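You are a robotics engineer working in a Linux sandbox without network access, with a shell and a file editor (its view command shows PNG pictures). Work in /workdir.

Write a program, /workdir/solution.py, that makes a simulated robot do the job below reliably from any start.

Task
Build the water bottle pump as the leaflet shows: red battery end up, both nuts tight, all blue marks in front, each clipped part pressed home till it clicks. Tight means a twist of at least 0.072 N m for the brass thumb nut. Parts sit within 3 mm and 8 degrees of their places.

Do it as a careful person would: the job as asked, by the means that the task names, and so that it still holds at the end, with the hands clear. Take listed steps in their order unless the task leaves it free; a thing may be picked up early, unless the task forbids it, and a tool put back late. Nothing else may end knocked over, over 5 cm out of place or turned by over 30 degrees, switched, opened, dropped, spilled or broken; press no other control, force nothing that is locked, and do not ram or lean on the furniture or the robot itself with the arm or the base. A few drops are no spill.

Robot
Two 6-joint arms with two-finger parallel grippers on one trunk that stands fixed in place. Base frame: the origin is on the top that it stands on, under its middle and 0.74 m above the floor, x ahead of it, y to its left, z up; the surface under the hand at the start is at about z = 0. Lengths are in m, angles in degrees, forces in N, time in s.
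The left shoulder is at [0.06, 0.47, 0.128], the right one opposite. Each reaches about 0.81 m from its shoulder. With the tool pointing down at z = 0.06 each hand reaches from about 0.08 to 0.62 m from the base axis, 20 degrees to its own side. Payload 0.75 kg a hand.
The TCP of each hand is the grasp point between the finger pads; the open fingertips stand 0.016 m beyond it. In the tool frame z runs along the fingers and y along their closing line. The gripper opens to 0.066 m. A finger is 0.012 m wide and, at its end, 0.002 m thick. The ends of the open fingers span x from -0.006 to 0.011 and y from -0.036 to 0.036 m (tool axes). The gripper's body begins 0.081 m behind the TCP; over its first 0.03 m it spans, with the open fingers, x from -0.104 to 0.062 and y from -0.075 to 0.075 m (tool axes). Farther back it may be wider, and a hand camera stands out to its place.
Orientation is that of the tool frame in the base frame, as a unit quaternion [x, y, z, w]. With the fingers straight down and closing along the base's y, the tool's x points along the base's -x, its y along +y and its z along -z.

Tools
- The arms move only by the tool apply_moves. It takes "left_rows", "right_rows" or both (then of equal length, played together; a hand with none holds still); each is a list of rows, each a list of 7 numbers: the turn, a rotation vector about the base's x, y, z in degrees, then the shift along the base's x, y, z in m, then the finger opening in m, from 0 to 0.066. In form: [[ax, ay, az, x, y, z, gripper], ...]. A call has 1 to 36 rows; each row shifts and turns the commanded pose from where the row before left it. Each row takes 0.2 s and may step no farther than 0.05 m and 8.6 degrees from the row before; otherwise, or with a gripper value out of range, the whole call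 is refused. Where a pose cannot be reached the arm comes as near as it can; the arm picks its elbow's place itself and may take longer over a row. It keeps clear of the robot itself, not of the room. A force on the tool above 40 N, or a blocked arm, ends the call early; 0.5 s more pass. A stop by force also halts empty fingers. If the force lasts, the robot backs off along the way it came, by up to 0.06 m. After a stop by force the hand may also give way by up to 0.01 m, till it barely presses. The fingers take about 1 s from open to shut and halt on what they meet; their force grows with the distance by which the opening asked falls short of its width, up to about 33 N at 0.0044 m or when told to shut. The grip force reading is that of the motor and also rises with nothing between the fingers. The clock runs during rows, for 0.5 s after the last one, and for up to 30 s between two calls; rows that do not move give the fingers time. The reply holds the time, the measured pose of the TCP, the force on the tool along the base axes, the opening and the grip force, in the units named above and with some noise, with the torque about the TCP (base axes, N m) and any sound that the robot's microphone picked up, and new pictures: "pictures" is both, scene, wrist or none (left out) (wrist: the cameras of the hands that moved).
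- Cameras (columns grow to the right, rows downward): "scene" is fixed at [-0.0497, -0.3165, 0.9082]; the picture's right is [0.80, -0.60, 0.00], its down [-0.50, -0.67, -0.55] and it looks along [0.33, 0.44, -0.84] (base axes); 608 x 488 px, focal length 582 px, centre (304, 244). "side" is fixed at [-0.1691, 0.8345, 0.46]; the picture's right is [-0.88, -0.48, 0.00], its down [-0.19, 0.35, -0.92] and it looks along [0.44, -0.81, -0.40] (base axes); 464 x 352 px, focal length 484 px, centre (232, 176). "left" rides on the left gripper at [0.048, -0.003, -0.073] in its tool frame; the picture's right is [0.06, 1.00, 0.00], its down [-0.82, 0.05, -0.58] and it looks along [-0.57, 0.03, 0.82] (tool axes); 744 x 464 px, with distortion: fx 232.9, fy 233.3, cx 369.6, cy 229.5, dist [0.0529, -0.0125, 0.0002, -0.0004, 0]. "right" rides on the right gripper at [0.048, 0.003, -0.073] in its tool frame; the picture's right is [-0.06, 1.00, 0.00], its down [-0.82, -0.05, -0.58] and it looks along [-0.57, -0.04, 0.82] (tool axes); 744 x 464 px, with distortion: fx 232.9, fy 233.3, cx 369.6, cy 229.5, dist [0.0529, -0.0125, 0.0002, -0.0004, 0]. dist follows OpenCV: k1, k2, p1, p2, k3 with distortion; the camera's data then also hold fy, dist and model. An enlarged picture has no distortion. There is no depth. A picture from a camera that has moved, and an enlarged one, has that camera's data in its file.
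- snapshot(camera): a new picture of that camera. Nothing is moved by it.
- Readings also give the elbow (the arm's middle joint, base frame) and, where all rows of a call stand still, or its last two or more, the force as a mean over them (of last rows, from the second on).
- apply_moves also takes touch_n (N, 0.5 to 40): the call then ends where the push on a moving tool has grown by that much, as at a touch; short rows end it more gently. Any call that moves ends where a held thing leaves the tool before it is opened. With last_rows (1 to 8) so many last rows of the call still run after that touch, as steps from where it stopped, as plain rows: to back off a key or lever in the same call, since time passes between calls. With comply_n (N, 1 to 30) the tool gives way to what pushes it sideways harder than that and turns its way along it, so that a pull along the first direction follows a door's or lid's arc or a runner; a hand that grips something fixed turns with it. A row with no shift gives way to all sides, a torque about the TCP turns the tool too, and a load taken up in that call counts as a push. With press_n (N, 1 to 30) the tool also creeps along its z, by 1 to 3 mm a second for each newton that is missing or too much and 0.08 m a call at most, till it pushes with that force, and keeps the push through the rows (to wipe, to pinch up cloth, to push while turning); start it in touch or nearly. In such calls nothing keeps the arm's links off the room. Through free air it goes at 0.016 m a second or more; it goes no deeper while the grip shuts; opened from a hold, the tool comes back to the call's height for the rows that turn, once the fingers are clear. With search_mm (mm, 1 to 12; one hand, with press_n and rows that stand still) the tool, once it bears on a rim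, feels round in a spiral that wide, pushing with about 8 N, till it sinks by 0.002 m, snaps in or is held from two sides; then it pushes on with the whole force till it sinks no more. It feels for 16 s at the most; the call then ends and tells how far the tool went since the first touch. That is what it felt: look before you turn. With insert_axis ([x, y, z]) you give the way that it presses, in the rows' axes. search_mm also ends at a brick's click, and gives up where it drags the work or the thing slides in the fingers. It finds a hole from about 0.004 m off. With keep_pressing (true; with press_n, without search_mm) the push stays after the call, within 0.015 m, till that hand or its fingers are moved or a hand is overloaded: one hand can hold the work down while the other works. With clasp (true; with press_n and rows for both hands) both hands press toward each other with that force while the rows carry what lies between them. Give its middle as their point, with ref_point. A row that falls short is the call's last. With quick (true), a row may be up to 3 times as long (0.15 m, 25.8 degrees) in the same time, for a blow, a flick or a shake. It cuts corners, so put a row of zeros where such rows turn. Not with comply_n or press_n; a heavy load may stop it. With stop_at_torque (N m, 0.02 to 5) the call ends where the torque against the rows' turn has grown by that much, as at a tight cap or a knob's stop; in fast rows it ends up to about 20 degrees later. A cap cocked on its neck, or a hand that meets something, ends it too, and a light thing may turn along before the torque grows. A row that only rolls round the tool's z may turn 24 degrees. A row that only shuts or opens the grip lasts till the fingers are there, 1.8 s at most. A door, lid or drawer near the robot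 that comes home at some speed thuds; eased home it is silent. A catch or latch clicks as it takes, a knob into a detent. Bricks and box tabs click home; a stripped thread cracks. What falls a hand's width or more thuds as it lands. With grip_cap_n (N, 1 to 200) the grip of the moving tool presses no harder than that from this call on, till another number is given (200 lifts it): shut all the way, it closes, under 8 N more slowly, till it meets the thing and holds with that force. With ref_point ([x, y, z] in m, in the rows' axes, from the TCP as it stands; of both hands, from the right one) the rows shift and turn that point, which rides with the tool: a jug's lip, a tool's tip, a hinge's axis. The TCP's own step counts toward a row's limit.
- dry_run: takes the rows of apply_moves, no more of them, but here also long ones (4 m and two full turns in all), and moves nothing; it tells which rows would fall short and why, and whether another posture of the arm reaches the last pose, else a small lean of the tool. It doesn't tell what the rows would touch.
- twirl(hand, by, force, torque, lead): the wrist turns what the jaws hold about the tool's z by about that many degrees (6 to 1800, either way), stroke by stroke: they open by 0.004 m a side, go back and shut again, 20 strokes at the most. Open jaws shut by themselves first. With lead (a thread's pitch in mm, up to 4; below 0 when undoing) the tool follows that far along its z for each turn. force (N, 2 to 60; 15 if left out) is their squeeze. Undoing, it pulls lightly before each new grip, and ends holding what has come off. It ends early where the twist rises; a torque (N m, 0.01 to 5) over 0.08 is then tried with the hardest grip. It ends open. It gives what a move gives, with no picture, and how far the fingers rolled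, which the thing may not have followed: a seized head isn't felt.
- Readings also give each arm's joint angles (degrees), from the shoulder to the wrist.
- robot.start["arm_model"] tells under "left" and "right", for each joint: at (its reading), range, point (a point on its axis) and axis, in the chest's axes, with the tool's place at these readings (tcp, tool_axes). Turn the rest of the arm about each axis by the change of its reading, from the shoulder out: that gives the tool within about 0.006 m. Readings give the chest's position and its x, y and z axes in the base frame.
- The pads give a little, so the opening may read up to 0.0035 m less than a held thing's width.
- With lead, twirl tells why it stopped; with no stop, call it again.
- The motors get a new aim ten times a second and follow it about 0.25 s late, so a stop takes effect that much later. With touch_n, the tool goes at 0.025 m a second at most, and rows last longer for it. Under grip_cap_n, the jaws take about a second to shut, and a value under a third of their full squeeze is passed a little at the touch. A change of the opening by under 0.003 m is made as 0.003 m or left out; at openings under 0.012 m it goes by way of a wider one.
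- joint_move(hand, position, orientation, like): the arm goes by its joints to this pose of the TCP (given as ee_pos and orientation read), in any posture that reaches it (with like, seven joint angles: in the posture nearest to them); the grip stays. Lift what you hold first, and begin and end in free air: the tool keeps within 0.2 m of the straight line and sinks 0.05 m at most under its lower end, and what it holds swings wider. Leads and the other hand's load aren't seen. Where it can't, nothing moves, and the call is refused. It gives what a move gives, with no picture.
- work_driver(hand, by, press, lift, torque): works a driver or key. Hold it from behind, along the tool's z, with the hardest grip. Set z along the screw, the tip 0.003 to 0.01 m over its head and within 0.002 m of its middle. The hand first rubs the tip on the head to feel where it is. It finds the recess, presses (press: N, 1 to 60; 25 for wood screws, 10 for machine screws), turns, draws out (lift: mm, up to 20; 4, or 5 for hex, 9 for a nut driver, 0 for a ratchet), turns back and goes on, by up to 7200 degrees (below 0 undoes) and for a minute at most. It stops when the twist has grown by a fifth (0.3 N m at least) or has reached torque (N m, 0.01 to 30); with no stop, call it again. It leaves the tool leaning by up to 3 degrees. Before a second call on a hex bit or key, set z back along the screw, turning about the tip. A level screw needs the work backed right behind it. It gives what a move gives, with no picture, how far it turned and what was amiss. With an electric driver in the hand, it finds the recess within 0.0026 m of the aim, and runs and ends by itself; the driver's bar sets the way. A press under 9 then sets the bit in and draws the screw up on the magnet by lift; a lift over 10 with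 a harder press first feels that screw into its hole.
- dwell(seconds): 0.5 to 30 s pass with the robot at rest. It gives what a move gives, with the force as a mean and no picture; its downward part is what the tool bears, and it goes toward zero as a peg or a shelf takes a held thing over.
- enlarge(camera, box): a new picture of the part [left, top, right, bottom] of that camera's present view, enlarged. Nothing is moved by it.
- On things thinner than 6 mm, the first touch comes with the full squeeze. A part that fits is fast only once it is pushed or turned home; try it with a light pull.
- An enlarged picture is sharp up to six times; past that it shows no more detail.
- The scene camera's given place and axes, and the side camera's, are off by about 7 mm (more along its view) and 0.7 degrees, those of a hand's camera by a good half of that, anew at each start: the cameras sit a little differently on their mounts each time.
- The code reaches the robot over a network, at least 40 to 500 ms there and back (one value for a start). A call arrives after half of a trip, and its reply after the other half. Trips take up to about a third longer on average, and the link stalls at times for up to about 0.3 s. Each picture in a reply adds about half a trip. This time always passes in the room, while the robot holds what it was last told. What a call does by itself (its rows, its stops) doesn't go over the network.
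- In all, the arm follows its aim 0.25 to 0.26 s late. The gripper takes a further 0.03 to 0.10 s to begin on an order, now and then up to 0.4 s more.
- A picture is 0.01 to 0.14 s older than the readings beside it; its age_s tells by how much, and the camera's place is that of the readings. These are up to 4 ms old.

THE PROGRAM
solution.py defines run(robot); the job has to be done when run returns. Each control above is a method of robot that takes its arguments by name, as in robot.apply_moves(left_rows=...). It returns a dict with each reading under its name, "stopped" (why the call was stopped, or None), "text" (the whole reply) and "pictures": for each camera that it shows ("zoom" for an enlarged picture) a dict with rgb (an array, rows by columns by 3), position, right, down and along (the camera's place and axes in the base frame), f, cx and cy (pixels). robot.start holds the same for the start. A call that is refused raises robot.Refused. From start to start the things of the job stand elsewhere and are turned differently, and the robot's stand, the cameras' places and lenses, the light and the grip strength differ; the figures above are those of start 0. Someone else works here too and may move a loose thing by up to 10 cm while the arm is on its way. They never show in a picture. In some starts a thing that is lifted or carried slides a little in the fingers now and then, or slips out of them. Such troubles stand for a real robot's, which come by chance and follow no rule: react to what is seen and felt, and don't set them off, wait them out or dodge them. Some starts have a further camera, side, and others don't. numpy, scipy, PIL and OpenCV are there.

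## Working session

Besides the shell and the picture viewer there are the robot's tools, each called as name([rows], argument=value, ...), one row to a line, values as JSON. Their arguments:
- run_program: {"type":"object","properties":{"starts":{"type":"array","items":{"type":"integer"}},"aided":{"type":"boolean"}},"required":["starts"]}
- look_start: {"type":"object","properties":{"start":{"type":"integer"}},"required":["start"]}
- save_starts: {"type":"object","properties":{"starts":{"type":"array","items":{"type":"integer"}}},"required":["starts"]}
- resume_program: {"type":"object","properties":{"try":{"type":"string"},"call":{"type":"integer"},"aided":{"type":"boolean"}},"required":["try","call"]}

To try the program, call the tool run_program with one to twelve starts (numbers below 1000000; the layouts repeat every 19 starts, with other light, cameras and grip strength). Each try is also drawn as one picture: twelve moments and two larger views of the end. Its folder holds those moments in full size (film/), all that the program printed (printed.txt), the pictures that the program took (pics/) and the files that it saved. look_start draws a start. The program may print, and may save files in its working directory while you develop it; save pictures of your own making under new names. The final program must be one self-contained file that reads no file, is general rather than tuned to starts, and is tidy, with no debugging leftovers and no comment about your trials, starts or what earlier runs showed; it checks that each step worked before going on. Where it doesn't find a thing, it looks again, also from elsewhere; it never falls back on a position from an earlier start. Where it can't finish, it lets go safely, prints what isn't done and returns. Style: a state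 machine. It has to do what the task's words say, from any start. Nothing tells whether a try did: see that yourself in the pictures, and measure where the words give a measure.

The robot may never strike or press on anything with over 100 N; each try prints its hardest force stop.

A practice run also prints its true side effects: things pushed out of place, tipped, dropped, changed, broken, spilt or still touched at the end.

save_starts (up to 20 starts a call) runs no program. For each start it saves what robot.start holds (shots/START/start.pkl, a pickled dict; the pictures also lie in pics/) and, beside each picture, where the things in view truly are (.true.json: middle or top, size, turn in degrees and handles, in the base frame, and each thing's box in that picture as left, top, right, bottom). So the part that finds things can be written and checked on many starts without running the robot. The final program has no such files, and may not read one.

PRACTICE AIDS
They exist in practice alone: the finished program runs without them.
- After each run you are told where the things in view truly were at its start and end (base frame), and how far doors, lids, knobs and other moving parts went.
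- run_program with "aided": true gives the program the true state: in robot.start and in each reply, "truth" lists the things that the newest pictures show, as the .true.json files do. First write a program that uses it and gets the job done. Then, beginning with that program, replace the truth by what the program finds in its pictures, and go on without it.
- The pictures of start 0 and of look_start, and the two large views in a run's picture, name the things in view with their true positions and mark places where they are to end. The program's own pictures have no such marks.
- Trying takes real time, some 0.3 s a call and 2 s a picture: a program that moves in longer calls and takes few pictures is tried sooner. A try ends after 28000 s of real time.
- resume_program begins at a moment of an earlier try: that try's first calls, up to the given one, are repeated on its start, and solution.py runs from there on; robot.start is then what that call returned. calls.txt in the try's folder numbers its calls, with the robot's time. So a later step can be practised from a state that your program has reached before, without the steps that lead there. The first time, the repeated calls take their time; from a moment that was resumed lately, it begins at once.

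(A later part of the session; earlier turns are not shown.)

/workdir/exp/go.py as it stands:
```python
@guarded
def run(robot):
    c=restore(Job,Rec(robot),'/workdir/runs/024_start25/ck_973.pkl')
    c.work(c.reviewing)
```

```bash
cd /workdir && cat src/e_arm.py src/k_job.py
```

```text
# ---------------------------------------------------------------------------
# Arms: calibration of joints and camera, and moves that allow for sag and friction
# ---------------------------------------------------------------------------

WIDE_OPEN = 0.066
FINGER = lofted((15.7, -2.8, 7.8, 0, 2), (0, -10.5, 11.5, 0.3, 8), (-20, -20, 18.5, 2.4, 16.5), (-48, -31, 28, 5, 26.5),
                (-78, -22, 19, 6, 26.5))
PALM = [lofted((-72, -37, 25, -80, 80), (-105, -37, 25, -80, 80)),
        lofted((-63, 38, 66, -15, 15), (-100, 20, 66, -15, 15), (-135, 0, 25, -15, 15)),
        lofted((-88, -112, -30, -28, 28), (-145, -122, -30, -28, 28)),
        lofted((-100, -42, 42, -42, 42), (-250, -42, 42, -42, 42))]


def fingers(opening):
    return [(FINGER + EY * opening / 2) * [1, side, 1] for side in (1, -1)]


@lru_cache(maxsize=None)
def hand_hulls(opening_mm):
    return Hulls(*fingers(opening_mm * MM), *PALM)


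class Trouble(Exception):
    """A step did not work out."""


class Stopped(Trouble):
    """A move was cut short, so that the commanded pose is only roughly known."""


def carry_twist(lever):
    """The matrix that restates a twist about a point `lever` farther on."""
    matrix = np.eye(6)
    matrix[3:, :3] = np.cross(np.eye(3), lever).T
    return matrix


def paced(length, speed):
    """Marks along a way, one for each row, that close up toward its end."""
    left, step = [0.0], min(3 * MM, 0.2 * speed)
    while left[-1] + 1.7 * step < length or left[-1] + 0.2 * speed < length:
        left.append(left[-1] + step)
        step = min(2.5 * step, 0.2 * speed)
    return length - np.array(left[::-1])


class Calibration:
    """The errors of an arm's joint zeros, of its stand and of its camera's mount."""

    DOUBT = np.r_[np.array([1, 0.6, 0.6, 3, 3, 3, 0.4, 0.4, 1.5]) * DEG, np.array([15, 15, 5]) * MM,
                  np.full(3, 0.5 * DEG), np.full(3, 5 * MM)]
    FLOOR = spread_of(0.06, 0.15)

    def __init__(self, chain, mount):
        self.chain, self.drawn_mount, self.sightings = chain, mount, []
        self.spread = np.diag(self.DOUBT ** 2)
        self.adopt(np.zeros(18))

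    def adopt(self, errors):
        shoulder = shift(*self.chain.shoulder)
        self.errors, self.zeros = errors, errors[:6]
        self.stand = nudged(shoulder, errors[6:12]) @ inv(shoulder)
        self.mount = nudged(self.drawn_mount, errors[12:])

    def tool(self, q):
        return self.stand @ self.chain.forward(q + self.zeros)

    def influence(self, q, point):
        """How the errors move a frame at `point` that rides with the camera."""
        T = self.tool(q)
        return np.hstack([carry_twist(point - T[:3, 3]) @ self.chain.jacobian(q + self.zeros),
                          carry_twist(point - self.chain.shoulder),
                          carry_twist(point - apply(T, self.mount[:3, 3])) @ np.kron(np.eye(2), T[:3, :3])])

    def doubt(self, q, point):
        J = self.influence(q, point)
        return J @ self.spread @ J.T + self.FLOOR

    def add(self, q, seen, known, spread):
        """Learn from a thing whose pose is `known` and that the camera has `seen` in its own frame."""
        self.sightings.append((q, seen, known, inv(spread + self.FLOOR)))
        for trust in (1e6, 1e6, 100, 20, 20):
            H = np.diag(self.DOUBT ** -2)
            g = -H @ self.errors
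            for q, seen, known, weight in self.sightings:
                miss = twist_between(self.tool(q) @ self.mount @ seen, known)
                weight = weight / (1 + miss @ weight @ miss / trust)
                J = self.influence(q, known[:3, 3])
                H, g = H + J.T @ weight @ J, g + J.T @ weight @ miss
            self.adopt(self.errors + np.linalg.solve(H, g))
        self.spread = inv(H)


class Arm:
    SAG = np.array([0, 2.4, 2.3, 5, 2, 0]) * DEG
    FRICTION = np.array([0.31, 0.1, 0.1, 0.2, 0.17, 0.25]) * DEG
    LOAD_FRICTION = np.array([0, 1.3, 1.4, 0, 0, 0]) * DEG
    STIFFNESS = np.array([150, 320, 300, 25, 75, 20])

    def __init__(self, robot, name):
        start = robot.start
        self.robot, self.name = robot, name
        self.chain = Chain(start["arm_model"][name], np.array(start["chest position"]))
        self.lens, self.grey, self.heard = start["pictures"][name], 0.0, ""
        self.note(start)
        self.calibration = Calibration(self.chain, inv(self.chain.forward(self.q)) @ camera_pose(self.lens))
        self.aim, self.astray, self.opening, self.rows = self.q, True, WIDE_OPEN, []
        self.trim, self.lessons = np.zeros(6), 0
        self.part, self.hold, self.grasp = None, None, None

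    def note(self, reply):
        R = Rotation.from_quat(reply[self.name + "_orientation"]).as_matrix()
        self.q = self.chain.inverse(pose(R, reply[self.name + "_ee_pos"]))
        self.width, self.force, self.torque = (np.array(reply[f"{self.name}_{key}"])[()]
                                               for key in ("grip_width", "contact_force", "ft_torque"))
        self.reply = reply
        self.heard += reply.get("heard", "")

    @property
    def T(self):
        return self.calibration.tool(self.q)

    @property
    def camera(self):
        return self.T @ self.calibration.mount

    @property
    def hand(self):
        return Body(hand_hulls(round(self.width / MM)), self.T)

    @property
    def clicked(self):
        return "snap" in self.heard or "click" in self.heard

    @property
    def load(self):
        return Body(self.part.shape, self.T @ self.hold)

    def forearm(self, q):
        """Points along the forearm's axis."""
        points = apply(self.calibration.stand, self.chain.links(q + self.calibration.zeros)[1])
        return np.linspace(points[2], points[3], 8)

    def joints(self, T):
        """The readings at which the tool has the pose (or poses) T, and the room that the joints have there."""
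        q = self.chain.inverse(inv(self.calibration.stand) @ T)
        read = q - self.calibration.zeros
        return read, np.minimum(self.chain.room(read), q[..., 2] - self.chain.crook - 6 * DEG)

    def play(self, q):
        """The middle and the half width of the band in which the joints may rest beside their aims."""
        T, points, axes = self.chain.links(q)
        levers = (np.cross(EZ, apply(T, -0.1 * EZ) - points) * axes).sum(1)
        return self.SAG * levers + self.trim, self.FRICTION + self.LOAD_FRICTION * np.abs(levers)

    def aim_for(self, q, ways=0):
        sag, friction = self.play(q)
        return q - sag + ways * friction

    def rows_to(self, start, aim):
        step = twist_between(self.chain.forward(start), self.chain.forward(aim))
        only_rolls = (start == aim)[:5].all()
        if norm(step[:3]) > (23 if only_rolls else 8.5) * DEG or norm(step[3:]) > 0.049:
            return self.rows_to(start, (start + aim) / 2) + self.rows_to((start + aim) / 2, aim)
        return [[*(step[:3] / DEG).tolist(), *step[3:].tolist(), float(self.opening)]]

    def queue(self, aims):
        """Add a row for each of some joint aims to those that are to be played."""
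        for aim in aims:
            self.rows += self.rows_to(self.aim, aim)
            self.aim = aim

    def send(self, aims, **options):
        self.queue(aims)
        rows, self.rows = self.rows, []
        for first in range(0, len(rows), 36):
            self.note(self.robot.apply_moves(**{self.name + "_rows": rows[first:first + 36]}, **options))
            if self.reply["stopped"]:
                self.aim, self.astray = self.aim_for(self.q), True
                raise Stopped(self.reply["stopped"])

    def take_aim(self):
        """Make the commanded pose known by commanding the present one; only in free air."""
        aim = self.aim_for(self.q)
        T = self.chain.forward(aim)
        self.note(self.robot.joint_move(hand=self.name, position=T[:3, 3].tolist(), like=self.chain.to_reading(aim),
                                        orientation=Rotation.from_matrix(T[:3, :3]).as_quat().tolist()))
        self.aim, self.astray = aim, False

    def follow(self, path, speed=0.22):
        """Go through joint readings, slowing down toward the last."""
        self.trim, self.lessons = np.zeros(6), 0
        if self.astray:
            self.take_aim()
        path = np.array([self.q, *path])
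        legs = np.diff(path, axis=0)
        twists = np.array([self.chain.jacobian(q + leg / 2) @ leg for q, leg in zip(path, legs)])
        marks = np.r_[0, np.cumsum(np.maximum(norm(twists[:, 3:]), 0.32 * norm(twists[:, :3])) + 1e-9)]
        aims = []
        for mark in paced(marks[-1], speed):
            i = min(np.searchsorted(marks, mark), len(legs)) - 1
            q = path[i] + legs[i] * (mark - marks[i]) / (marks[i + 1] - marks[i])
            aims.append(self.aim_for(q, np.sign(legs[i])))
        self.send(aims + aims[-1:])

    def slide(self, move, speed=0.08, first=np.zeros(6), point=FINGERTIP, free=True):
        """Move a point of the tool by the twist `first` at once and then by `move` in a straight line."""
        T, q, aims = nudged(self.chain.forward(self.aim), first * [1, 1, 1, 0, 0, 0]), self.q, []
        aim, start = self.chain.inverse(T), apply(self.T, point) + first[3:]
        for mark in [*paced(norm(move), speed), norm(move)]:
            (sag, friction), tool = self.play(q), self.calibration.tool(q)
            J = (carry_twist(tool[:3, :3] @ point) @ self.chain.jacobian(q + self.calibration.zeros))[3:]
            steer = inv(self.chain.jacobian(aim))[:, 3:]
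            wanted, across = start + mark * unit(move) - apply(tool, point), unit(J[:, 0])
            lead = np.zeros(3)
            if abs(wanted @ across) < 0.25 * MM:
                wanted -= across * (wanted @ across)
                lead = across * (q - sag - aim)[0] / (steer[0] @ across)
            for _ in range(200):
                miss = wanted - J @ (np.clip(q, aim + steer @ lead + sag - friction, aim + steer @ lead + sag + friction) - q)
                if norm(miss) < 0.15 * MM:
                    break
                lead += 0.5 * miss
                if norm(lead) > 0.1:
                    raise Trouble(f"the {self.name} arm is at the end of its reach")
            T = shift(*lead) @ T
            aim = self.chain.inverse(T)
            q = np.clip(q, aim + sag - friction, aim + sag + friction)
            aims.append(aim)
        self.send(aims)
        if free:
            self.lessons += 1
            self.trim += (self.q - q) / min(self.lessons + 0.3, 3)

    def approach(self, goal, way, stops, point=FINGERTIP):
        """Bring the tool toward a pose along a line, correcting one of its points at each distance (mm) in `stops`."""
        for left in np.array(stops) * MM:
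            miss = apply(goal, point) - left * way - apply(self.T, point)
            askew = twist_between(self.T, goal)[:3]
            askew *= self.lessons == 1 and norm(askew) > 0.7 * DEG
            self.slide(way * (miss @ way), first=np.r_[askew, miss - way * (miss @ way)], point=point)
            trace("  approach", left / MM, (apply(self.T, point) - apply(goal, point) + left * way) / MM, twist_between(goal, self.T)[:3] / DEG, self.force)
            if self.lessons > 1 and norm(apply(goal, point) - left * way - apply(self.T, point)) > 7 * MM:
                raise Trouble(f"the {self.name} hand has met something")

    def bear_down(self, T, force):
        """Push the fingertips down with a force, at the height that they have, over their place in the pose T."""
        T = shift(z=(apply(self.T, FINGERTIP) - apply(T, FINGERTIP))[2]) @ T
        q = self.joints(T)[0]
        give = -force * (carry_twist(T[:3, :3] @ FINGERTIP) @ self.chain.jacobian(q + self.calibration.zeros))[5] / self.STIFFNESS
        self.send(list(np.linspace(self.aim, self.aim_for(q, np.tanh(give / self.play(q)[1])) + give, 4)[1:]))

    def relax(self):
        """Begin the next move by no longer pushing on anything."""
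        self.queue([self.aim_for(self.q)])

    def roll_to(self, roll, rows=1, **options):
        self.send([np.r_[self.aim[:5], step] for step in np.linspace(self.aim[5], roll, rows + 1)[1:]], **options)

    def grip(self, opening, wait=True):
        self.opening = opening
        (self.send if wait else self.queue)([self.aim])

    def wait(self, seconds):
        self.note(self.robot.dwell(seconds=seconds))

    def view(self, points):
        """An enlarged picture of the hand's camera that just holds the points, with the fingers masked."""
        lens, local = self.lens, apply(inv(self.camera), points)
        rays = local[:, :2] / np.maximum(local[:, 2:], 0.01)
        square = np.minimum((rays ** 2).sum(1, keepdims=True), 4)
        pixels = rays * (1 + lens["dist"][0] * square + lens["dist"][1] * square ** 2) * lens["f"] + [lens["cx"], lens["cy"]]
        full = np.array(lens["rgb"].shape[1::-1])
        size = np.clip(np.ptp(pixels, axis=0), full[1] / 6, full)
        corner = np.clip((pixels.min(0) + pixels.max(0) - size) / 2, 0, full - size)
        for _ in range(4):
            before = self.T[:3, 3]
            picture = self.robot.enlarge(camera=self.name, box=np.r_[corner, corner + size].tolist())["pictures"]["zoom"]
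            self.q = self.chain.inverse(camera_pose(picture) @ inv(self.calibration.drawn_mount))
            if norm(self.T[:3, 3] - before) < 0.8 * MM:
                break
        masks = [np.vstack([ball(corner, 0.6 * MM) for corner in apply(self.T, finger)]) for finger in fingers(self.width)]
        return View(picture, self.camera, masks, self.grey)


# ---------------------------------------------------------------------------
# The job as a state machine: each state does its work and returns the next state
# ---------------------------------------------------------------------------

class Job(Fitter):
    PATIENCE = 8

    def __init__(self, robot):
        super().__init__(robot)
        self.setbacks, self.trouble, self.last_seen = 0, None, None

    @property
    def part(self):
        """The part that the leaflet asks for next."""
        return next((part for part in self.parts if not part.fitted), None)

    @property
    def holder(self):
        return next((arm for arm in self.arms if arm.part), None)

    def plan(self, planner):
        cost, touches = planner.plan()
        trace("plan", self.part.name, cost, *map(describe, touches))
        if not touches:
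            raise Trouble(f"there is no way to bring the {self.part.name} to its seat")
        return touches

    def planner(self):
        return Planner(self, self.part, self.seat(self.part))

    def getting_ready(self):
        picture = self.robot.snapshot(camera="scene")["pictures"]["scene"]
        T = board_guesses(View(picture, camera_pose(picture)))[0].T
        self.lay_out(pose(rot(EZ * rotvec(T)[2]), [*T[:2, 3], BOARD_TOP]), surveyed=False)
        for arm in self.arms[::-1]:
            self.park(self.other(arm))
            self.calibrate(arm)
        return self.surveying

    def surveying(self):
        self.survey()
        self.last_seen = self.frame[:3, 3]
        return self.locating

    def locating(self):
        if self.part.T is None:
            self.search(self.part, self.last_seen)
        self.inspect(self.part)
        return self.taking

    def taking(self):
        if shove := self.planner().shove():
            self.shove(self.part, *shove)
            self.setbacks += 1
            return self.locating
        self.take(self.part, self.plan(self.planner())[0])
        return self.carrying

    def carrying(self):
        _, touch, *later = self.plan(self.planner())
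        if touch.at_seat:
            self.insert(touch)
            return self.releasing
        self.setbacks += 0.5
        if touch.in_air:
            self.hand_over(touch, later[0])
            return self.carrying
        self.put_down(touch)
        return self.locating

    def releasing(self):
        arm, part = self.holder, self.part
        if part.kind.pushes:
            self.press(arm, arm.T, FIRM_PUSHES if part.name == "spout" else GRIP_PUSHES)
        self.let_go(arm)
        part.secured = bool(part.kind.pushes) and arm.clicked
        return self.checking

    def checking(self):
        """A part that stays silent under three firm pushes is left as it sits, and reported."""
        part = self.part
        if not self.examine(part) and not part.secured:
            self.setbacks += 1
            return self.locating
        if part.name == "nut":
            return self.screwing
        if not part.kind.pushes or part.secured or part.pushed == 3:
            return self.going_on
        part.pushed += 1
        return self.squaring if part.name == "spout" else self.clipping

    def screwing(self):
        self.part.secured = self.screw_down(self.part)
        if not self.part.secured:
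            raise Trouble("the nut does not get tight")
        return self.going_on

    def clipping(self):
        self.part.secured = self.push_home(self.part)
        return self.going_on if self.part.secured else self.checking

    def squaring(self):
        self.square_up(self.part)
        return self.releasing

    def going_on(self):
        part = self.part
        part.T, part.fitted = self.seat(part), True
        self.setbacks, self.snags, self.last_seen = 0, [], self.frame[:3, 3]
        return self.locating if self.part else self.finishing

    def finishing(self):
        for arm in self.arms:
            self.park(arm)

    def recovering(self):
        """Get the hands clear, see whether they still hold what they should, and go on from there."""
        if self.last_seen is None:
            return self.getting_ready
        self.snags += [arm.T for arm in self.arms]
        for arm in sorted(self.arms, key=lambda arm: bool(arm.part)):
            arm.wait(1.2 if arm.part else 0.5)
            if arm.part and arm.width < 0.5 * MM:
                self.last_seen, arm.part.T, arm.part = arm.load.middle, None, None
            if self.obstacles(arm=arm).arm_gap(arm, arm.q) < 8 * MM:
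                arm.trim *= 0
                arm.relax()
                self.back_off(arm, EZ if arm.part else -arm.T[:3, 2], 0.02)
        if self.holder:
            self.measure_hold(self.holder)
            return self.carrying
        if not self.part:
            return self.finishing
        place = self.last_seen if self.part.T is None else self.part.middle
        over_seat = norm((place - self.seat(self.part)[:3, 3])[:2]) < 0.045 and place[2] > 0.05
        return self.checking if over_seat else self.locating

    def giving_up(self):
        """Lay down what is held and take the hands away."""
        while arm := self.holder:
            self.put_down(self.planner().laying(arm))
        return self.finishing

    def work(self, state):
        while state and self.setbacks < self.PATIENCE + 4:
            try:
                trace("STATE", state.__name__, self.part and self.part.name, checkpoint(self, state.__name__))
                state = state()
                if self.setbacks >= self.PATIENCE and state not in (None, self.going_on, self.finishing):
                    state = self.giving_up
            except (Trouble, self.robot.Refused, np.linalg.LinAlgError) as trouble:
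                trace("TROUBLE", trouble)
                self.setbacks, self.trouble, state = self.setbacks + 1, trouble, self.recovering
        for part in self.parts:
            if part.fitted and part.kind.pushes and not part.secured:
                print(f"The {part.name} was not heard to click.")
        if self.part:
            print(f"Not finished ({self.trouble}). Not fitted:", ", ".join(part.name for part in self.parts if not part.fitted))


def run(robot):
    job = Job(robot)
    job.work(job.getting_ready)
```

```bash
cd /workdir && cat src/c_parts.py src/c_tkinds.py src/h_plan.py src/i_handle.py
```

```text
# ---------------------------------------------------------------------------
# The kit's parts, in mm, each upright as it sits in the pump with its front toward -x
# ---------------------------------------------------------------------------

OVAL = (0, 18)
BASE = Shape(
    filled([(28.55, 23.45), (28.55, 33.95), (25.4, 33.95), (25.4, 37.25), (23.3, 39.95)], "pale", half=OVAL, step=2),
    Solid([(8.05, 39.95), (12.4, 39.95), (12.4, 45.8), (9.35, 45.95), (8.05, 43.65)], "pale", at=(0, 11, 0)),
    Solid([(9.4, 39.95), (12.1, 39.95), (12.1, 53.85), (10.7, 53.95), (9.4, 51.65)], "dark", at=(0, -15.5, 0)),
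    *(filled([(1.98, 39.95), (1.98, 116.5)], "steel", at=(0, y, 0), rims=False) for y in (-34, 34)))
VALVE = Shape(filled([(7.52, 0.15), (7.52, 11.2), (4, 14.8)], "red"))
BATTERY = Shape(filled([(8.91, 0.4), (8.91, 53.5), (8.91, 62.9)], "blue blue red red red"),
                filled([(3.93, 62.9), (3.93, 64.5)], "steel"))
HEAD = Shape(Solid([(CORE, 9), (8.2, 9), (8.2, 0), (13, 0), (13, 8.95), (13, 12.05), (13, 21.6), (12.6, 22.1),
                    (5.6, 22.1), (4.4, 19.5), (4.4, 15), (CORE, 15)], "dark" + " cream" * 3 + " dark" + " cream" * 7))
MOTOR = Shape(filled([(2.7, 0), (3.75, 1), (3.75, 5.4)], "brass"),
              filled([(12, 5.4), (12, 34.35), (12, 38.8)], "steel steel dark dark dark"))
SPACER = Shape(tube(2.58, 5.97, 0, 66.9, "white"))
NUT = Shape(Solid([(2.4, 0), (7.2, 0), (7.3, 9.5), (6.9, 10), (2.4, 10)], "brass"))
RING = Shape(Solid([(9.7, 0), (16, 0), (16, 7.5), (15.6, 8), (9.7, 8)], "sky"))
KEY = Shape(filled([(2.9, 0), (2.9, 5.5)], "steel"), filled([(11.75, 5.5), (11.75, 13.2), (11.2, 14)], "steel"))
SHELL = Shape(tube(26, 28.5, 0, 94.4, "gloss gloss gloss dark", half=OVAL, step=2))
SHELL_MARK = np.array([(-28.7, y, z) for y in range(-5, 6, 2) for z in (3, 5.5, 8)]) * MM
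SHELL_TURNS = shift(*SHELL.middle) @ np.array([np.eye(4), *(turn(axis, 180) for axis in np.eye(3))]) @ shift(*-SHELL.middle)
LID = Shape(
    filled([(25.4, 0), (25.4, 5.9), (28.5, 5.9), (28.5, 15.4), (26.05, 18)], "dark", half=OVAL, step=2),
    Solid([(3.3, 18), (8.87, 18), (8.87, 26.3), (4.5, 26.4), (3.3, 24.8)], "white", at=(0, -16, 0)),
    Solid([(4.4, 18), (8.03, 18), (8.03, 26), (5.6, 26), (4.4, 23.8)], "steel", at=(0, 26, 0)))
SPOUT_LINE = [(0, 0, 23.9), (0, 0, 35.3), (0, 2.5, 40.1), (0, 7.1, 42.65), (0, 56.3, 48.5), (0, 60.8, 47.6),
              (0, 64.5, 44.2), (0, 70.4, 29.45)]
SPOUT_ARM = unit(np.subtract(SPOUT_LINE[4], SPOUT_LINE[3]))
SPOUT = Shape(filled([(2.75, 0.1), (3.82, 1.2), (3.82, 7)], "steel"), filled([(7.33, 7), (7.33, 23.9)], "dark", step=0.6),
              *(bar(a, b, 3.47, "steel") for a, b in zip(SPOUT_LINE, SPOUT_LINE[1:])))
CIRCUIT = Shape(
    block((21.9, 79.9, 1.6), (0, 0, 0), "green"), *(block((9.1, 40.1, 1.6), (x, 0, 0), "green") for x in (-15.5, 15.5)),
    block((13.8, 13.8, 8.6), (0, 0, 1.6), "dark"), block((8.2, 14.1, 0.3), (-16, 0, 6.2), "blue"),
    filled([(3.05, 10.2), (3.05, 11.7)], "red"), *(tube(3, 3.01, 0, 1.6, "green", at=(0, y, 0)) for y in (-34, 34)))
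BOARD_TOP = 9 * MM
BOARD = Shape(block((269.7, 619.7, 8.7), (-20, 0, -9), "board", step=6))
HOLDERS = [Shape(solid) for solid in (
    tube(9.55, 13, 0.4, 11, "dark", at=(-35, 100, 0)), tube(4.55, 13.05, 0.4, 7, "dark", at=(-105, 225, 0)),
    tube(3.7, 10.5, 0.4, 8, "dark", at=(-105, -245, 0)), tube(4.3, 9.4, 0.2, 8.8, "dark", at=(50, -283, 0)),
    block((15.8, 6, 43.6), (50, -246, 0), "dark", step=2), tube(35, 35.95, 0, 13, "dark", step=2),
    *(block((31.6, 7.1, 11.8), (50, y, 0), "dark", step=2) for y in (141.8, 188.2)),
    *(block((8.9, 33.5, 28.5), (x, 0, 0), "dark", step=2) for x in (-33.4, 33.4)))]


FINGERTIP = np.array([2.5, 0, 15.7]) * MM
DOWN = np.diag([-1.0, 1.0, -1.0])


@dataclass(eq=False)
class Grasp:
    """The tool's pose in a part's frame; only a `final` grasp will do for fitting the part."""
    T: np.ndarray
    width: float
    cost: float
    final: bool

    @property
    def is_pinch(self):
        return self.width < 5.5 * MM


def grasps(point, width, bites, pitches, facings=(0,), final=True, offset=2, axis=EZ, cost=0.0):
    """Grasps of a point (mm) on an axis that the fingertips pass by each bite, pitched either way about the closing line."""
    return [Grasp(pose(swing(EZ, axis), np.array(point) * MM) @ turn(EZ, facing) @ turn(EY, pitch) @ pose(DOWN)
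                  @ shift(-offset * MM, 0, bite * MM - FINGERTIP[2]), width * MM, cost + 0.25 * rank, final)
            for rank, bite in enumerate(bites) for facing in facings for pitch in sorted({*pitches, *np.negative(pitches)})]


def pinches(*settings):
    """Grasps of the shell's wall at its round sides, each by its pitch and the fingertips' x and depth (mm).

    They go only so deep that the inner finger, which widens toward its root, stays clear of the rim."""
    return [Grasp(way_round @ shift(0, 44.5 * MM, SHELL.high[2]) @ turn(EZ, facing) @ shift(x * MM, 0, -depth * MM)
                  @ turn(EY, pitch) @ pose(DOWN) @ shift(*-FINGERTIP), 5 * MM, 0.12 * rank, False)
            for rank, (pitch, x, depth) in enumerate(settings) for facing in (0, 180) for way_round in SHELL_TURNS]


@dataclass(eq=False)
class Kind:
    """What there is to know of a kind of part.

    `cue` is the paint that gives it away (None: only its edges do), `tilts` are the ways in which it may be found,
    `rests` those in which it may be put down, and `entry` is how far above its seat (mm) it first meets the pump.
    A part that clips in has `pushes`, the ways of setting the fingertips on it.
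    Some parts can be `passed` from hand to hand."""
    shape: Shape
    cue: str
    tilts: tuple
    rests: tuple
    entry: float
    grasps: list
    pushes: list = ()
    round: bool = True
    passed: bool = False


def pushes(height, opening, facings=(0,)):
    return grasps((0, 0, height), opening, (0,), (0, 10), facings, offset=2.5)


def asides(heights, width, bites, ends=None):
    """Grasps for turning a round part over or getting it out of a corner: at each height, or else by its ends."""
    choices = [grasp for rank, height in enumerate(heights)
               for grasp in grasps((0, 0, height), width, bites, TURNING, final=False, cost=0.3 * (rank > 0))]
    if ends:
        choices += grasps((0, 0, np.mean(ends)), np.ptp(ends), (2, -2), (0,), (0, 180), final=False, axis=EY, cost=0.3)
    return choices


FLATS, BROADSIDES = (90, 270), (0, 15, 35, 145, 165, 180, 195, 215, 325, 345)
UPRIGHT, TURNING = (0, 15, 30, 45), (40, 50, 70, 90, 110, 130, 140, 165)
KINDS = dict(
    valve=Kind(VALVE, "red", (0, 25, 90, 180), (0, 90), 6.1, grasps((0, 0, 9.5), 15, (3,), UPRIGHT) + asides((6,), 15, (3,))),
    battery=Kind(BATTERY, "red", (0, 90, 180), (0, 90), 14,
                 grasps((0, 0, 54), 17.8, (7, 3.5), UPRIGHT) + asides((32, 16, 48), 17.8, (4,))),
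    head=Kind(HEAD, "cream", (0, 25, 90, 155, 180), (0, 90), 8.5,
              grasps((0, 0, 13), 26, (7, 4), UPRIGHT) + asides((11,), 26, (7, 3), (0, 22.1)), pushes(22.1, 16)),
    motor=Kind(MOTOR, None, (0, 90, 180), (90,), 5.4,
               grasps((0, 0, 26), 24, (7, 4), UPRIGHT) + asides((22, 13, 31), 24, (6, 3), (0, 38.8)), pushes(38.8, 13)),
    spacer=Kind(SPACER, None, (0, 90), (0, 90), 77,
                grasps((0, 0, 57), 11.9, (7, 3), (0, 15, 30)) + asides((45, 22), 11.9, (3.5, 2))),
    circuit=Kind(CIRCUIT, "green", (0,), (0,), 10,
                 grasps((0, 0, 0.8), 40.1, (7, 0.5), (0, 15), FLATS)
                 + grasps((0, 0, 6), 13.8, (3,), (0, 20), (0, 180), final=False), round=False),
    nut=Kind(NUT, "brass", (0, 90), (0,), 8.5,
             grasps((0, 0, 6), 14.5, (4,), (0,), offset=0) + grasps((0, 0, 6.5), 14.5, (3, 1.5), (0, 20, 40, 50), final=False)),
    shell=Kind(SHELL, "dark", (0, -90), (0, 180), 85,
               grasps((0, 0, 82), 57, (7,), UPRIGHT, FLATS) + grasps((0, 0, 14), 57, (7,), (135, 150), FLATS, final=False)
               + pinches((-40, 7.5, 7.4), (30, -7, 6.7), (-46, 7.9, 5.3), (38, -7.6, 4), (-54, 9.5, 3), (46, -9.8, 2.4)),
               pushes(94.4, 64, (56, 124, 236, 304)), round=False, passed=True),
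    lid=Kind(LID, "dark", (0, 180), (0,), 5.9, grasps((0, 0, 12), 57, (2.5,), (0, 15, 30), FLATS), pushes(18, 34, FLATS),
             round=False),
    spout=Kind(SPOUT, None, (0, 90, -90), (90, -90), 7,
               grasps((0, 0, 31), 6.9, (4,), (0, 15, 30), (90,)) + grasps((0, 0, 31), 6.9, (4,), (0, 15, 30), (270,), cost=0.3)
               + grasps((0, 0, 32), 6.9, (4,), (45,), FLATS)
               + grasps((0, 0, 13), 14.7, (4.5, 3), (90, 105, 120), BROADSIDES, final=False)
               + grasps((0, 38, 46.3), 6.9, (3.5, 1.8), (45, 65, 85, 125), BROADSIDES, final=False, axis=SPOUT_ARM),
               grasps((0, 0, 30), 6.9, (4,), (0,), FLATS, offset=0), round=False, passed=True),
    ring=Kind(RING, "sky", (0, 25, 90), (0,), 8.3, grasps((0, 0, 5), 32, (3, 1.8), UPRIGHT)),
    key=Kind(KEY, None, (0, 30, 90, 180), (0,), 5.5, grasps((0, 0, 10), 23.5, (2.5, 1.5), UPRIGHT), pushes(14, 13)))

# The leaflet's steps: each part and its seat in the base's frame.
STEPS = [("valve", 11, 41), ("battery", -15.5, 40.1), ("head", 11, 46.5), ("motor", 11, 63.2), ("spacer", 34, 39.95),
         ("spacer", -34, 39.95), ("circuit", 0, 107.4), ("nut", 34, 109), ("nut", -34, 109), ("shell", 0, 33.95),
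         ("lid", 0, 122.45), ("spout", 26, 141.45), ("ring", -16, 140.45), ("key", -16, 143.25)]


@dataclass(eq=False)
class Part(Body):
    """A part of the kit; its pose is None while it is not known."""
    name: str
    seat: np.ndarray
    pushed: int = 0
    secured: bool = False
    fitted: bool = False
    mark_seen: bool = False

    @property
    def kind(self):
        return KINDS[self.name]


# ---------------------------------------------------------------------------
# Planning: which hand takes a part how, and where it has to be put down on the way
# ---------------------------------------------------------------------------

STANDOFF, HEADROOM = 0.032, 0.014
SPINS = np.array([turn(EZ, spin) for spin in range(0, 360, 15)])
MEETINGS = np.vstack([shift(*spot) @ attitudes(0, 20, 40, 65, 90)[k::2] @ pose(DOWN)
                      for k, spot in enumerate([(0.27, 0.03, 0.28), (0.3, 0.12, 0.31)])])
SHOVES = np.arange(0.008, 0.12, 0.012)
HERE, SEAT = 0, 1


def tilts(tools):
    return np.arccos(np.clip(-tools[..., 2, 2], -1, 1)) / (45 * DEG)


def posture_costs(arm, tools):
    """What speaks against tool poses: their tilt, and a lack of room for the joints."""
    lowest = (tools[..., 2, :3] @ np.vstack(PALM).T).min(-1) + tools[..., 2, 3]
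    room = np.zeros_like(lowest)
    possible = (lowest > 4 * MM) & (tilts(tools) < 1.6)
    if possible.any():
        room[possible] = arm.joints(tools[possible])[1]
    return np.where(room > 3 * DEG, 0.3 * tilts(tools) ** 2 + np.exp(-np.abs(room) / (9 * DEG)), np.inf)


def hands_gap(given, taken):
    """The room between a hand that holds a part and the hand that comes to take it."""
    giver = Body(hand_hulls(round(given.width / MM + 8)), given.T)
    takers = [Body(hand_hulls(round(taken.width / MM + 14)), taken.T @ shift(z=-back)) for back in (0, 0.015, 0.03)]
    return min(one.distance(apply(other.T, other.shape.points)).min()
               for taker in takers for one, other in itertools.permutations((giver, taker)))


@dataclass
class Touch:
    """A hand on a part whose pose is T, and how wide the hand opens there."""
    arm: Arm
    grasp: Grasp
    T: np.ndarray
    at_seat: bool = False
    in_air: bool = False
    opening: float = 0.0

    @property
    def tool(self):
        return self.T @ self.grasp.T


class Planner:
    """The cheapest chain of grasps from where a part is to its seat; room is only checked along promising chains.

    Costs are kept for each station (a pose of the part), pair (an arm with a grasp) and spin (a symmetry of the part)."""

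    REGRASP = 0.9

    def __init__(self, cell, part, seat):
        self.cell, self.part, self.obstacles = cell, part, cell.obstacles([part])
        holder = next((arm for arm in cell.arms if arm.part is part), None)
        grounded = [holder.load.T if holder else part.T, seat, *self.rests([turn(EY, tilt) for tilt in part.kind.rests])]
        self.stations = np.array([*grounded, *(MEETINGS @ shift(*-part.shape.middle) if part.kind.passed else ())])
        self.in_air = np.arange(len(self.stations)) >= len(grounded)
        self.spins = SPINS if part.kind.round else SHELL_TURNS[:1 + (part.name == "shell" and not part.mark_seen)]
        self.grasps = ([replace(holder.grasp, T=inv(holder.hold), cost=0)] if holder else []) + part.kind.grasps
        self.pairs = list(itertools.product(cell.arms, self.grasps))
        self.takers = np.flatnonzero([grasp.final for _, grasp in self.pairs])
        self.clashes = np.array([[0 if giver is not taker and taken.final and not given.final else np.inf
                                  for taker, taken in self.pairs] for giver, given in self.pairs])
        self.costs, self.checked = self.rough_costs(np.arange(len(self.stations))), {}
        if holder:
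            held = cell.arms.index(holder) * len(self.grasps)
            self.costs[HERE], self.costs[:, len(self.grasps) - held] = np.inf, np.inf
            self.costs[HERE, held, 0], self.checked[HERE, held, 0] = 0, None

    def rests(self, ways_up):
        """Poses in which the part could be put down, each of some ways up, at a few free spots."""
        frame, shape, spots = self.cell.frame, self.part.shape, []
        grid = apply(frame, level_grid((-0.21, 0.08), (-0.24, 0.25), 0.015))
        gaps = norm((grid[:, None] - self.obstacles.cells)[..., :2]).min(1)
        stretch = np.max([norm((grid - arm.chain.shoulder)[:, :2]) for arm in self.cell.arms], axis=0)
        for spot in grid[np.argsort(0.4 * stretch - np.minimum(gaps, shape.radius + 0.04) + 0.3 * np.abs(grid[:, 0] - 0.25))]:
            heights = {floor_height(frame, point) for point in ball(spot, 0.5 * shape.radius + 0.008)}
            if len(heights) == 1 and all(norm(spot - other) > 0.06 for other in spots):
                spots.append(np.r_[spot[:2], heights.pop()])
            if len(spots) == 7:
                break
        for way_up in ways_up:
            for yaw in range(0, 1 if self.part.kind.round and way_up[2, 2] == 1 else 360, 20):
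                T = turn(EZ, yaw) @ way_up @ shift(*-shape.middle)
                T = shift(z=-apply(T, shape.hull)[:, 2].min()) @ T
                yield from (shift(*spot) @ T for spot in spots)

    def laying(self, arm):
        """A touch at which the part comes down on a free spot just as an arm holds it."""
        for T in self.rests([pose(arm.load.T[:3, :3])]):
            touch = Touch(arm, self.grasps[0], T)
            if self.is_free(T) and self.extra_cost(touch) < 1:
                return touch
        raise Trouble(f"there is no room to lay the {self.part.name} down")

    def rough_costs(self, stations):
        """The costs at some stations before the room round the hand is checked."""
< truncated 9 characters >olds, costs, final, pinch = map(np.array, zip(*((grasp.T, grasp.cost, grasp.final, grasp.is_pinch) for grasp in self.grasps)))
        tools = self.stations[stations, None, None] @ self.spins @ holds[:, None]
        barred = np.outer(stations == SEAT, ~final) | np.outer(self.in_air[stations], pinch)
        costs = np.where(barred, np.inf, costs)[..., None] + (stations == SEAT)[:, None, None] * tilts(tools) ** 2
        for snag in self.cell.snags:
            costs += 0.5 * np.exp(-(((tools - snag) / [0.5, 0.5, 0.5, 0.05]) ** 2).sum((-1, -2)))
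        return np.hstack([costs + posture_costs(arm, tools) for arm in self.cell.arms])

    def extra_cost(self, touch):
        """What the lack of room round a touch adds to its cost; this also chooses its opening."""
        arm, tool, obstacles = touch.arm, touch.tool, self.obstacles
        back, up = (0.02, HEADROOM + self.part.kind.entry * MM) if touch.at_seat else (STANDOFF, STANDOFF)
        if touch.at_seat and arm.part and touch.grasp is self.grasps[0]:
            tool, up = shift(z=2.5 * MM) @ tool, up - 2.5 * MM
        way = np.array([shift(z=2 * MM) @ tool, *(T for t in (0.5, 1) for T in (tool @ shift(z=-t * back), shift(z=t * up) @ tool))])
        q, room = arm.joints(way)
        if room.min() < 2 * DEG or obstacles.forearm_gap(arm, q[0]) < 0:
            return np.inf
        best = np.inf
        for margin in np.array([3] if touch.at_seat else [7, 4.5, 2.5]) * MM:
            opening = float(np.clip(touch.grasp.width + 2 * margin, 0.013, WIDE_OPEN))
            margin = (opening - touch.grasp.width) / 2
            if 2 * np.exp(-margin / (2 * MM)) < best and obstacles.hand_gap(tool, opening, MM) > 0:
                gaps = np.array([obstacles.hand_gap(T, opening, 0.012) for T in way])
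                cost = 2 * np.exp(-min(margin, gaps[0] + MM, *gaps[1:]) / (2 * MM)) + 0.2 * np.exp(-gaps / (5 * MM)).sum()
                if gaps.min() > 0.7 * MM and cost < best:
                    best, touch.opening = cost, opening
        return max(0, best - (0.5 if touch.at_seat else 0.15))

    def is_free(self, T):
        return self.obstacles.body_gap(Body(self.part.shape, shift(z=4 * MM) @ T), 4 * MM) > 2.5 * MM

    def check(self, station, pair, spin):
        touch = Touch(*self.pairs[pair], self.stations[station] @ self.spins[spin], station == SEAT, self.in_air[station])
        self.checked[station, pair, spin] = touch
        if station > SEAT and not self.is_free(touch.T):
            self.costs[station] = np.inf
        else:
            self.costs[station, pair, spin] += self.extra_cost(touch)

    def cheapest(self):
        """The cost of the cheapest chain, and the stations and pairs along it."""
        edges = self.costs.min(2)
        meetings = self.in_air & np.isfinite(edges[:, self.takers] + edges[SEAT, self.takers]).any(1)
        passing = ((edges + edges[SEAT])[meetings][:, None, self.takers] + self.clashes[:, self.takers]).min(2)
        to_go, steps = edges[SEAT], []
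        for _ in range(3):
            offers = edges + np.where(self.in_air[:, None], edges[SEAT], to_go)
            via = edges + offers.min(1)[:, None] + self.REGRASP
            via[meetings] = edges[meetings] + passing + self.REGRASP
            via[HERE], via[SEAT] = np.inf, edges[SEAT]
            to_go = via.min(0)
            steps.insert(0, (via, offers))
        pair = (edges[HERE] + to_go).argmin()
        cost, chain = edges[HERE, pair] + to_go[pair], [(HERE, pair)]
        for via, offers in steps:
            station = via[:, pair].argmin()
            if station == SEAT:
                break
            chain.append((station, pair))
            pair = (offers[station] + (self.clashes[pair] if self.in_air[station] else 0)).argmin()
            chain.append((station, pair))
        return cost, chain + [(SEAT, pair)]

    def plan(self):
        """The cost and the touches along the way, taking hold and letting go in turn; none if there is no way."""
        while True:
            cost, chain = self.cheapest()
            if np.isinf(cost):
                return cost, []
            keys = [(station, pair, self.costs[station, pair].argmin()) for station, pair in chain]
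            unchecked = [key for key in keys if key not in self.checked]
            passing = tuple(pair for station, pair in chain if self.in_air[station])
            if passing and hands_gap(*(self.pairs[pair][1] for pair in passing)) < 4.5 * MM:
                self.clashes[passing] = np.inf
            elif not unchecked:
                return cost, [self.checked[key] for key in keys]
            for key in unchecked:
                self.check(*key)

    def taking_cost(self, T, limit):
        """The least cost, up to a limit, of taking the part from a pose."""
        self.stations[HERE] = T
        costs = self.rough_costs(np.array([HERE]))[0]
        for pair, spin in zip(*np.unravel_index(costs.argsort(None), costs.shape)):
            if costs[pair, spin] < limit:
                limit = min(limit, costs[pair, spin] + self.extra_cost(Touch(*self.pairs[pair], T @ self.spins[spin])))
        return limit

    def pusher(self, way, length):
        """A touch behind the part from which the fingertips can push it along a way, or None."""
        start, points = self.part.T, apply(self.part.T, self.part.shape.points)
        rear = points[np.argmin(points @ way + 3 * norm(np.cross(points - points.mean(0), way)))]
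        tools = shift(*rear) @ STEEP[STEEP[:, :3, 2] @ way > -0.1] @ shift(*-FINGERTIP)
        moves = np.array([shift(*mark * way) for mark in np.linspace(length, -0.02, 5)])
        choices = [(cost, arm, tool) for arm in self.cell.arms
                   for cost, tool in zip(posture_costs(arm, moves[:, None] @ tools).max(0), tools) if cost < 1]
        for _, arm, tool in sorted(choices, key=lambda choice: choice[0] - choice[2][:3, 2] @ way):
            touches = [Touch(arm, Grasp(inv(start) @ tool, 0, 0, False), move @ start) for move in moves]
            if all(self.extra_cost(touch) < 1.2 for touch in touches):
                if Body(hand_hulls(14), touches[-1].tool).distance(points).min() > 4 * MM:
                    return touches[-1]
        return None

    def shove(self):
        """The touch and the move that best push a low part to where it is much easier to take, or None."""
        start, middle, found = self.part.T, self.part.middle, None
        *width, height = np.ptp(apply(start, self.part.shape.hull), axis=0)
        best = self.taking_cost(start, 4) - 1.2 if height < max(width) else 0
        level = unit(max(start[:3, 1:3].T * [1, 1, 0], key=norm))
        for slant, quarter in itertools.product((0, -18, 18, -36, 36), range(4)):
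            way = rot(EZ * (90 * quarter + slant) * DEG) @ level
            for length in list(itertools.takewhile(lambda length: self.is_free(shift(*length * way) @ start), SHOVES))[1:]:
                drop = np.ptp([floor_height(self.cell.frame, point) for point in (middle, *ball(middle + length * way, 0.01))])
                effort = 4 * length + 0.01 * abs(slant) + 60 * drop
                cost = effort + self.taking_cost(shift(*length * way) @ start, best - effort)
                if cost < best - 0.01 and (touch := self.pusher(way, length + 5 * MM)):
                    best, found = cost, (touch, (length + 5 * MM) * way)
        if found:
            trace("shove", self.part.name, best, found[1] / MM, describe(found[0]))
        return found


# ---------------------------------------------------------------------------
# Handling: taking parts up and putting them down
# ---------------------------------------------------------------------------

class Handler(Scout):
    def clear_distance(self, arm, tool, way, least):
        """How far the tool has to go from a pose along a way to be well clear of things, as far as the arm reaches."""
        obstacles, distances = self.obstacles([arm.part], arm), np.r_[least / 2, least + np.arange(0, 0.1, 0.008)]
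        joints, room = arm.joints(np.array([shift(*distance * way) @ tool for distance in distances]))
        distances = distances[np.minimum.accumulate(room) > 0]
        gaps = np.array([obstacles.arm_gap(arm, q) for q in joints[:len(distances)]])
        gaps = np.minimum.accumulate((gaps - 0.08 * distances)[::-1])[::-1] + 0.08 * distances
        return max(zip(np.minimum(gaps, 8 * MM) - 0.03 * distances - (distances < least), distances), default=(0, 0))[1]

    def close_in(self, arm, tool, way, least, stop):
        """Travel to where the hand is clear before a pose, and go on along the way till `stop` is left."""
        self.park(self.other(arm))
        distance = self.clear_distance(arm, tool, -way, least)
        self.travel(arm, [arm.joints(shift(*-distance * way) @ tool)[0]])
        stops = np.linspace(max(distance - 0.008, stop), stop, 1 + max(0, int((distance - stop + 0.006) / 0.018)))
        arm.approach(tool, way, stops / MM)

    def back_off(self, arm, way, least):
        arm.slide(self.clear_distance(arm, arm.T, way, least) * way, free=False)

    def take(self, part, touch):
        """Grip a part, after a last look whether it is still there, and lift it or have the other hand let go."""
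        arm, giver, grasp, part.T = touch.arm, self.other(touch.arm), touch.grasp, touch.T
        arm.opening, way = touch.opening, touch.tool[:3, 2]
        self.close_in(arm, touch.tool, way, STANDOFF, 0.024)
        view = arm.view(ball(part.middle, part.shape.radius + 6 * MM))
        fit = fit_part([view], part.shape, part.T, spread_of(0.3, 0.4), 2 * MM, self.screens(arm, [part]))
        trace("last look", part.name, fit.score, fit.count, twist_between(part.T, fit.T) / UNITS)
        keep([view], "last", part.name, fit.T)
        if fit.score > 0.3:
            part.T = fit.T
        elif fit.count > 25:
            raise Trouble(f"the {part.name} has been moved")
        goal = part.T @ grasp.T
        arm.approach(goal, way, [15, 9, 4, 0])
        for _ in range(3):
            if (apply(goal, FINGERTIP) - apply(arm.T, FINGERTIP)) @ way > 0.8 * MM:
                arm.approach(goal, way, [-0.4])
        arm.relax()
        arm.grip(0)
        trace("gripped", arm.width / MM, grasp.width / MM, arm.reply[arm.name + "_grip_force"])
        if arm.width < 0.5 * MM or abs(arm.width - grasp.width + MM) > 3.2 * MM:
            arm.grip(touch.opening)
            self.back_off(arm, -way, 0.02)
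            raise Trouble(f"the fingers missed the {part.name}")
        # The closing fingers centre the part and square it up; the rest of the hand's offset stays.
        offset = twist_between(shift(*FINGERTIP), inv(arm.T) @ goal @ shift(*FINGERTIP)) * [0, 1, 0, 1, 0, 1]
        arm.part, arm.grasp = part, grasp
        arm.hold = nudged(shift(*FINGERTIP), offset) @ shift(*-FINGERTIP) @ inv(grasp.T)
        if giver.part:
            self.let_go(giver)
        else:
            self.back_off(arm, EZ, 0.02)
        self.measure_hold(arm)

    def measure_hold(self, arm, views=()):
        """Find how the part sits in the fingers, where it may have slid; views of the other hand have the last word."""
        part = arm.part
        if arm.width < 0.5 * MM:
            raise Trouble(f"the {part.name} has slipped out of the fingers")
        own = arm.view(ball(arm.load.middle, part.shape.radius + 7 * MM))
        askew, lever = 5 if arm.grasp.is_pinch else 1, arm.load.middle - apply(arm.T, FINGERTIP - 4 * MM * EZ)
        spreads = [spread_of([askew, turned, askew / 2], [moved, 0.3, moved], arm.T[:3, :3], lever) for turned, moved in ((3, 0.6), (8, 3))]
        fits = [fit_part([own], part.shape, arm.load.T, spread, reach * MM, [], guesses=4 * reach) for spread, reach in zip(spreads, (3, 8))]
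        merits = np.array([1.2, 1]) * [merit(fit) for fit in fits]
        if views:
            fits = [fit_part(views, part.shape, fit.T, spread_of(1.5, 1.2), 5 * MM, self.screens(self.other(arm), []), guesses=6) for fit in fits]
            merits *= [merit(fit) for fit in fits]
        fit = fits[merits.argmax()]
        trace("gauge" if views else "hold", part.name, merits / merits[0], fit.score, fit.count, twist_between(arm.hold, inv(arm.T) @ fit.T) / UNITS, arm.width / MM)
        keep([*views, own], "gauge" if views else "hold", part.name, fit.T)
        arm.hold = inv(arm.T) @ fit.T

    def let_go(self, arm):
        """Open the fingers so that they have as much room inside as outside, and draw the hand back."""
        obstacles, way = self.obstacles([arm.part], arm), [arm.T @ shift(z=-back * MM) for back in (4, 12, 24)]

        def merit_of(opening):
            gap = min(obstacles.hand_gap(T, opening, 0.01) for T in way)
            return min(gap, (opening - arm.width) / 2) + 0.1 * opening

        arm.relax()
        arm.grip(max(np.clip(arm.width + np.array([6, 9, 13, 20]) * MM, 0.013, WIDE_OPEN), key=merit_of))
        if arm.part:
            arm.part.T, arm.part = arm.load.T, None
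        self.back_off(arm, -arm.T[:3, 2], 0.02)

    def sink(self, arm, point, place):
        """Lower a point of the tool toward a place till it bears on something; tell how far above the place that is."""
        step, free = 4 * MM, None
        while True:
            miss = place - apply(arm.T, point)
            arm.slide(-step * EZ, 0.03, np.r_[0, 0, 0, miss[:2], 0], point, free=False)
            height = apply(arm.T, point)[2] - place[2]
            advance = -miss[2] - height
            free = arm.force[2] if free is None else free
            trace("  sink", step / MM, (apply(arm.T, point) - place) / MM, arm.force, arm.heard)
            if height < -2.5 * MM or arm.force[2] > free + 8 or advance < 1.2 * MM and step > 6 * MM:
                return height
            step = 6.5 * MM if advance < 1.2 * MM else np.clip(min(1.5 * advance, height), 4 * MM, 9 * MM)

    def put_down(self, touch):
        arm = touch.arm
        self.close_in(arm, touch.tool, -EZ, 0.02, 0.012)
        self.measure_hold(arm)
        goal = touch.T @ inv(arm.hold)
        arm.approach(goal, -EZ, [8, 5, 2])
        self.sink(arm, FINGERTIP, apply(goal, FINGERTIP))
        self.let_go(arm)

    def shove(self, part, touch, move):
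        arm = touch.arm
        arm.opening = touch.opening
        self.close_in(arm, touch.tool, touch.tool[:3, 2], STANDOFF, 0)
        part.T = shift(*move) @ part.T
        arm.approach(part.T @ touch.grasp.T, unit(move), np.linspace(norm(move) / MM, 0, 2 + int(norm(move) / 0.02)))
        self.back_off(arm, -arm.T[:3, 2], 0.02)

    def hand_over(self, given, taken):
        giver, part = given.arm, given.arm.part
        self.park(taken.arm)
        self.travel(giver, [giver.joints(given.tool)[0]])
        self.measure_hold(giver, self.close_ups(taken.arm, giver.load, giver.load.middle, part.shape.radius + 0.012, steep=False))
        taken.T = giver.load.T
        self.take(part, taken)
```

```bash
cd /workdir && cat lg.sh go.sh mk.sh; W=230 ./lg.sh 026:23 "" 545 640 | head -120
```

```text
#!/bin/bash
# lg.sh RUN [grep -E pattern] [from call] [to call]
cd /workdir; d=$(ls -d runs/$(printf %03d ${1%%:*})_start$( [[ $1 == *:* ]] && echo ${1##*:} || echo '*'))
for x in $d; do echo "== $x"; awk -v a=${3:-0} -v b=${4:-99999} '{n=substr($1,2)+0; if ($1 !~ /^\[/ || (n>=a && n<=b)) print}' $x/log.txt | grep -E "${2:-.}" | sed -E 's/^\[([0-9]+) [0-9]+s cpu[0-9]+\]/\1/; s/, / /g' | cut -c1-${W:-170}; done
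#!/bin/bash
# go.sh RUN CALL 'python statement' [exp files]
cd /workdir; d=$(python3 -c "from dev import rundir;print(rundir('$1'))")
cat > exp/go.py <<EOF
@guarded
def run(robot):
    c=restore(${CLS:-Job},Rec(robot),'$d/ck_$2.pkl')
    $3
EOF
shift 3; ./mk.sh "$@" exp/go.py; echo $d; date
#!/bin/bash
# mk.sh exp/x.py : library + dev helpers + experiment
cd /workdir; cat src/*.py devhead.py "$@" > solution.py; python3 -m py_compile solution.py; cat src/*.py > lib.pyls: cannot access 'runs/022_start23': No such file or directory
```

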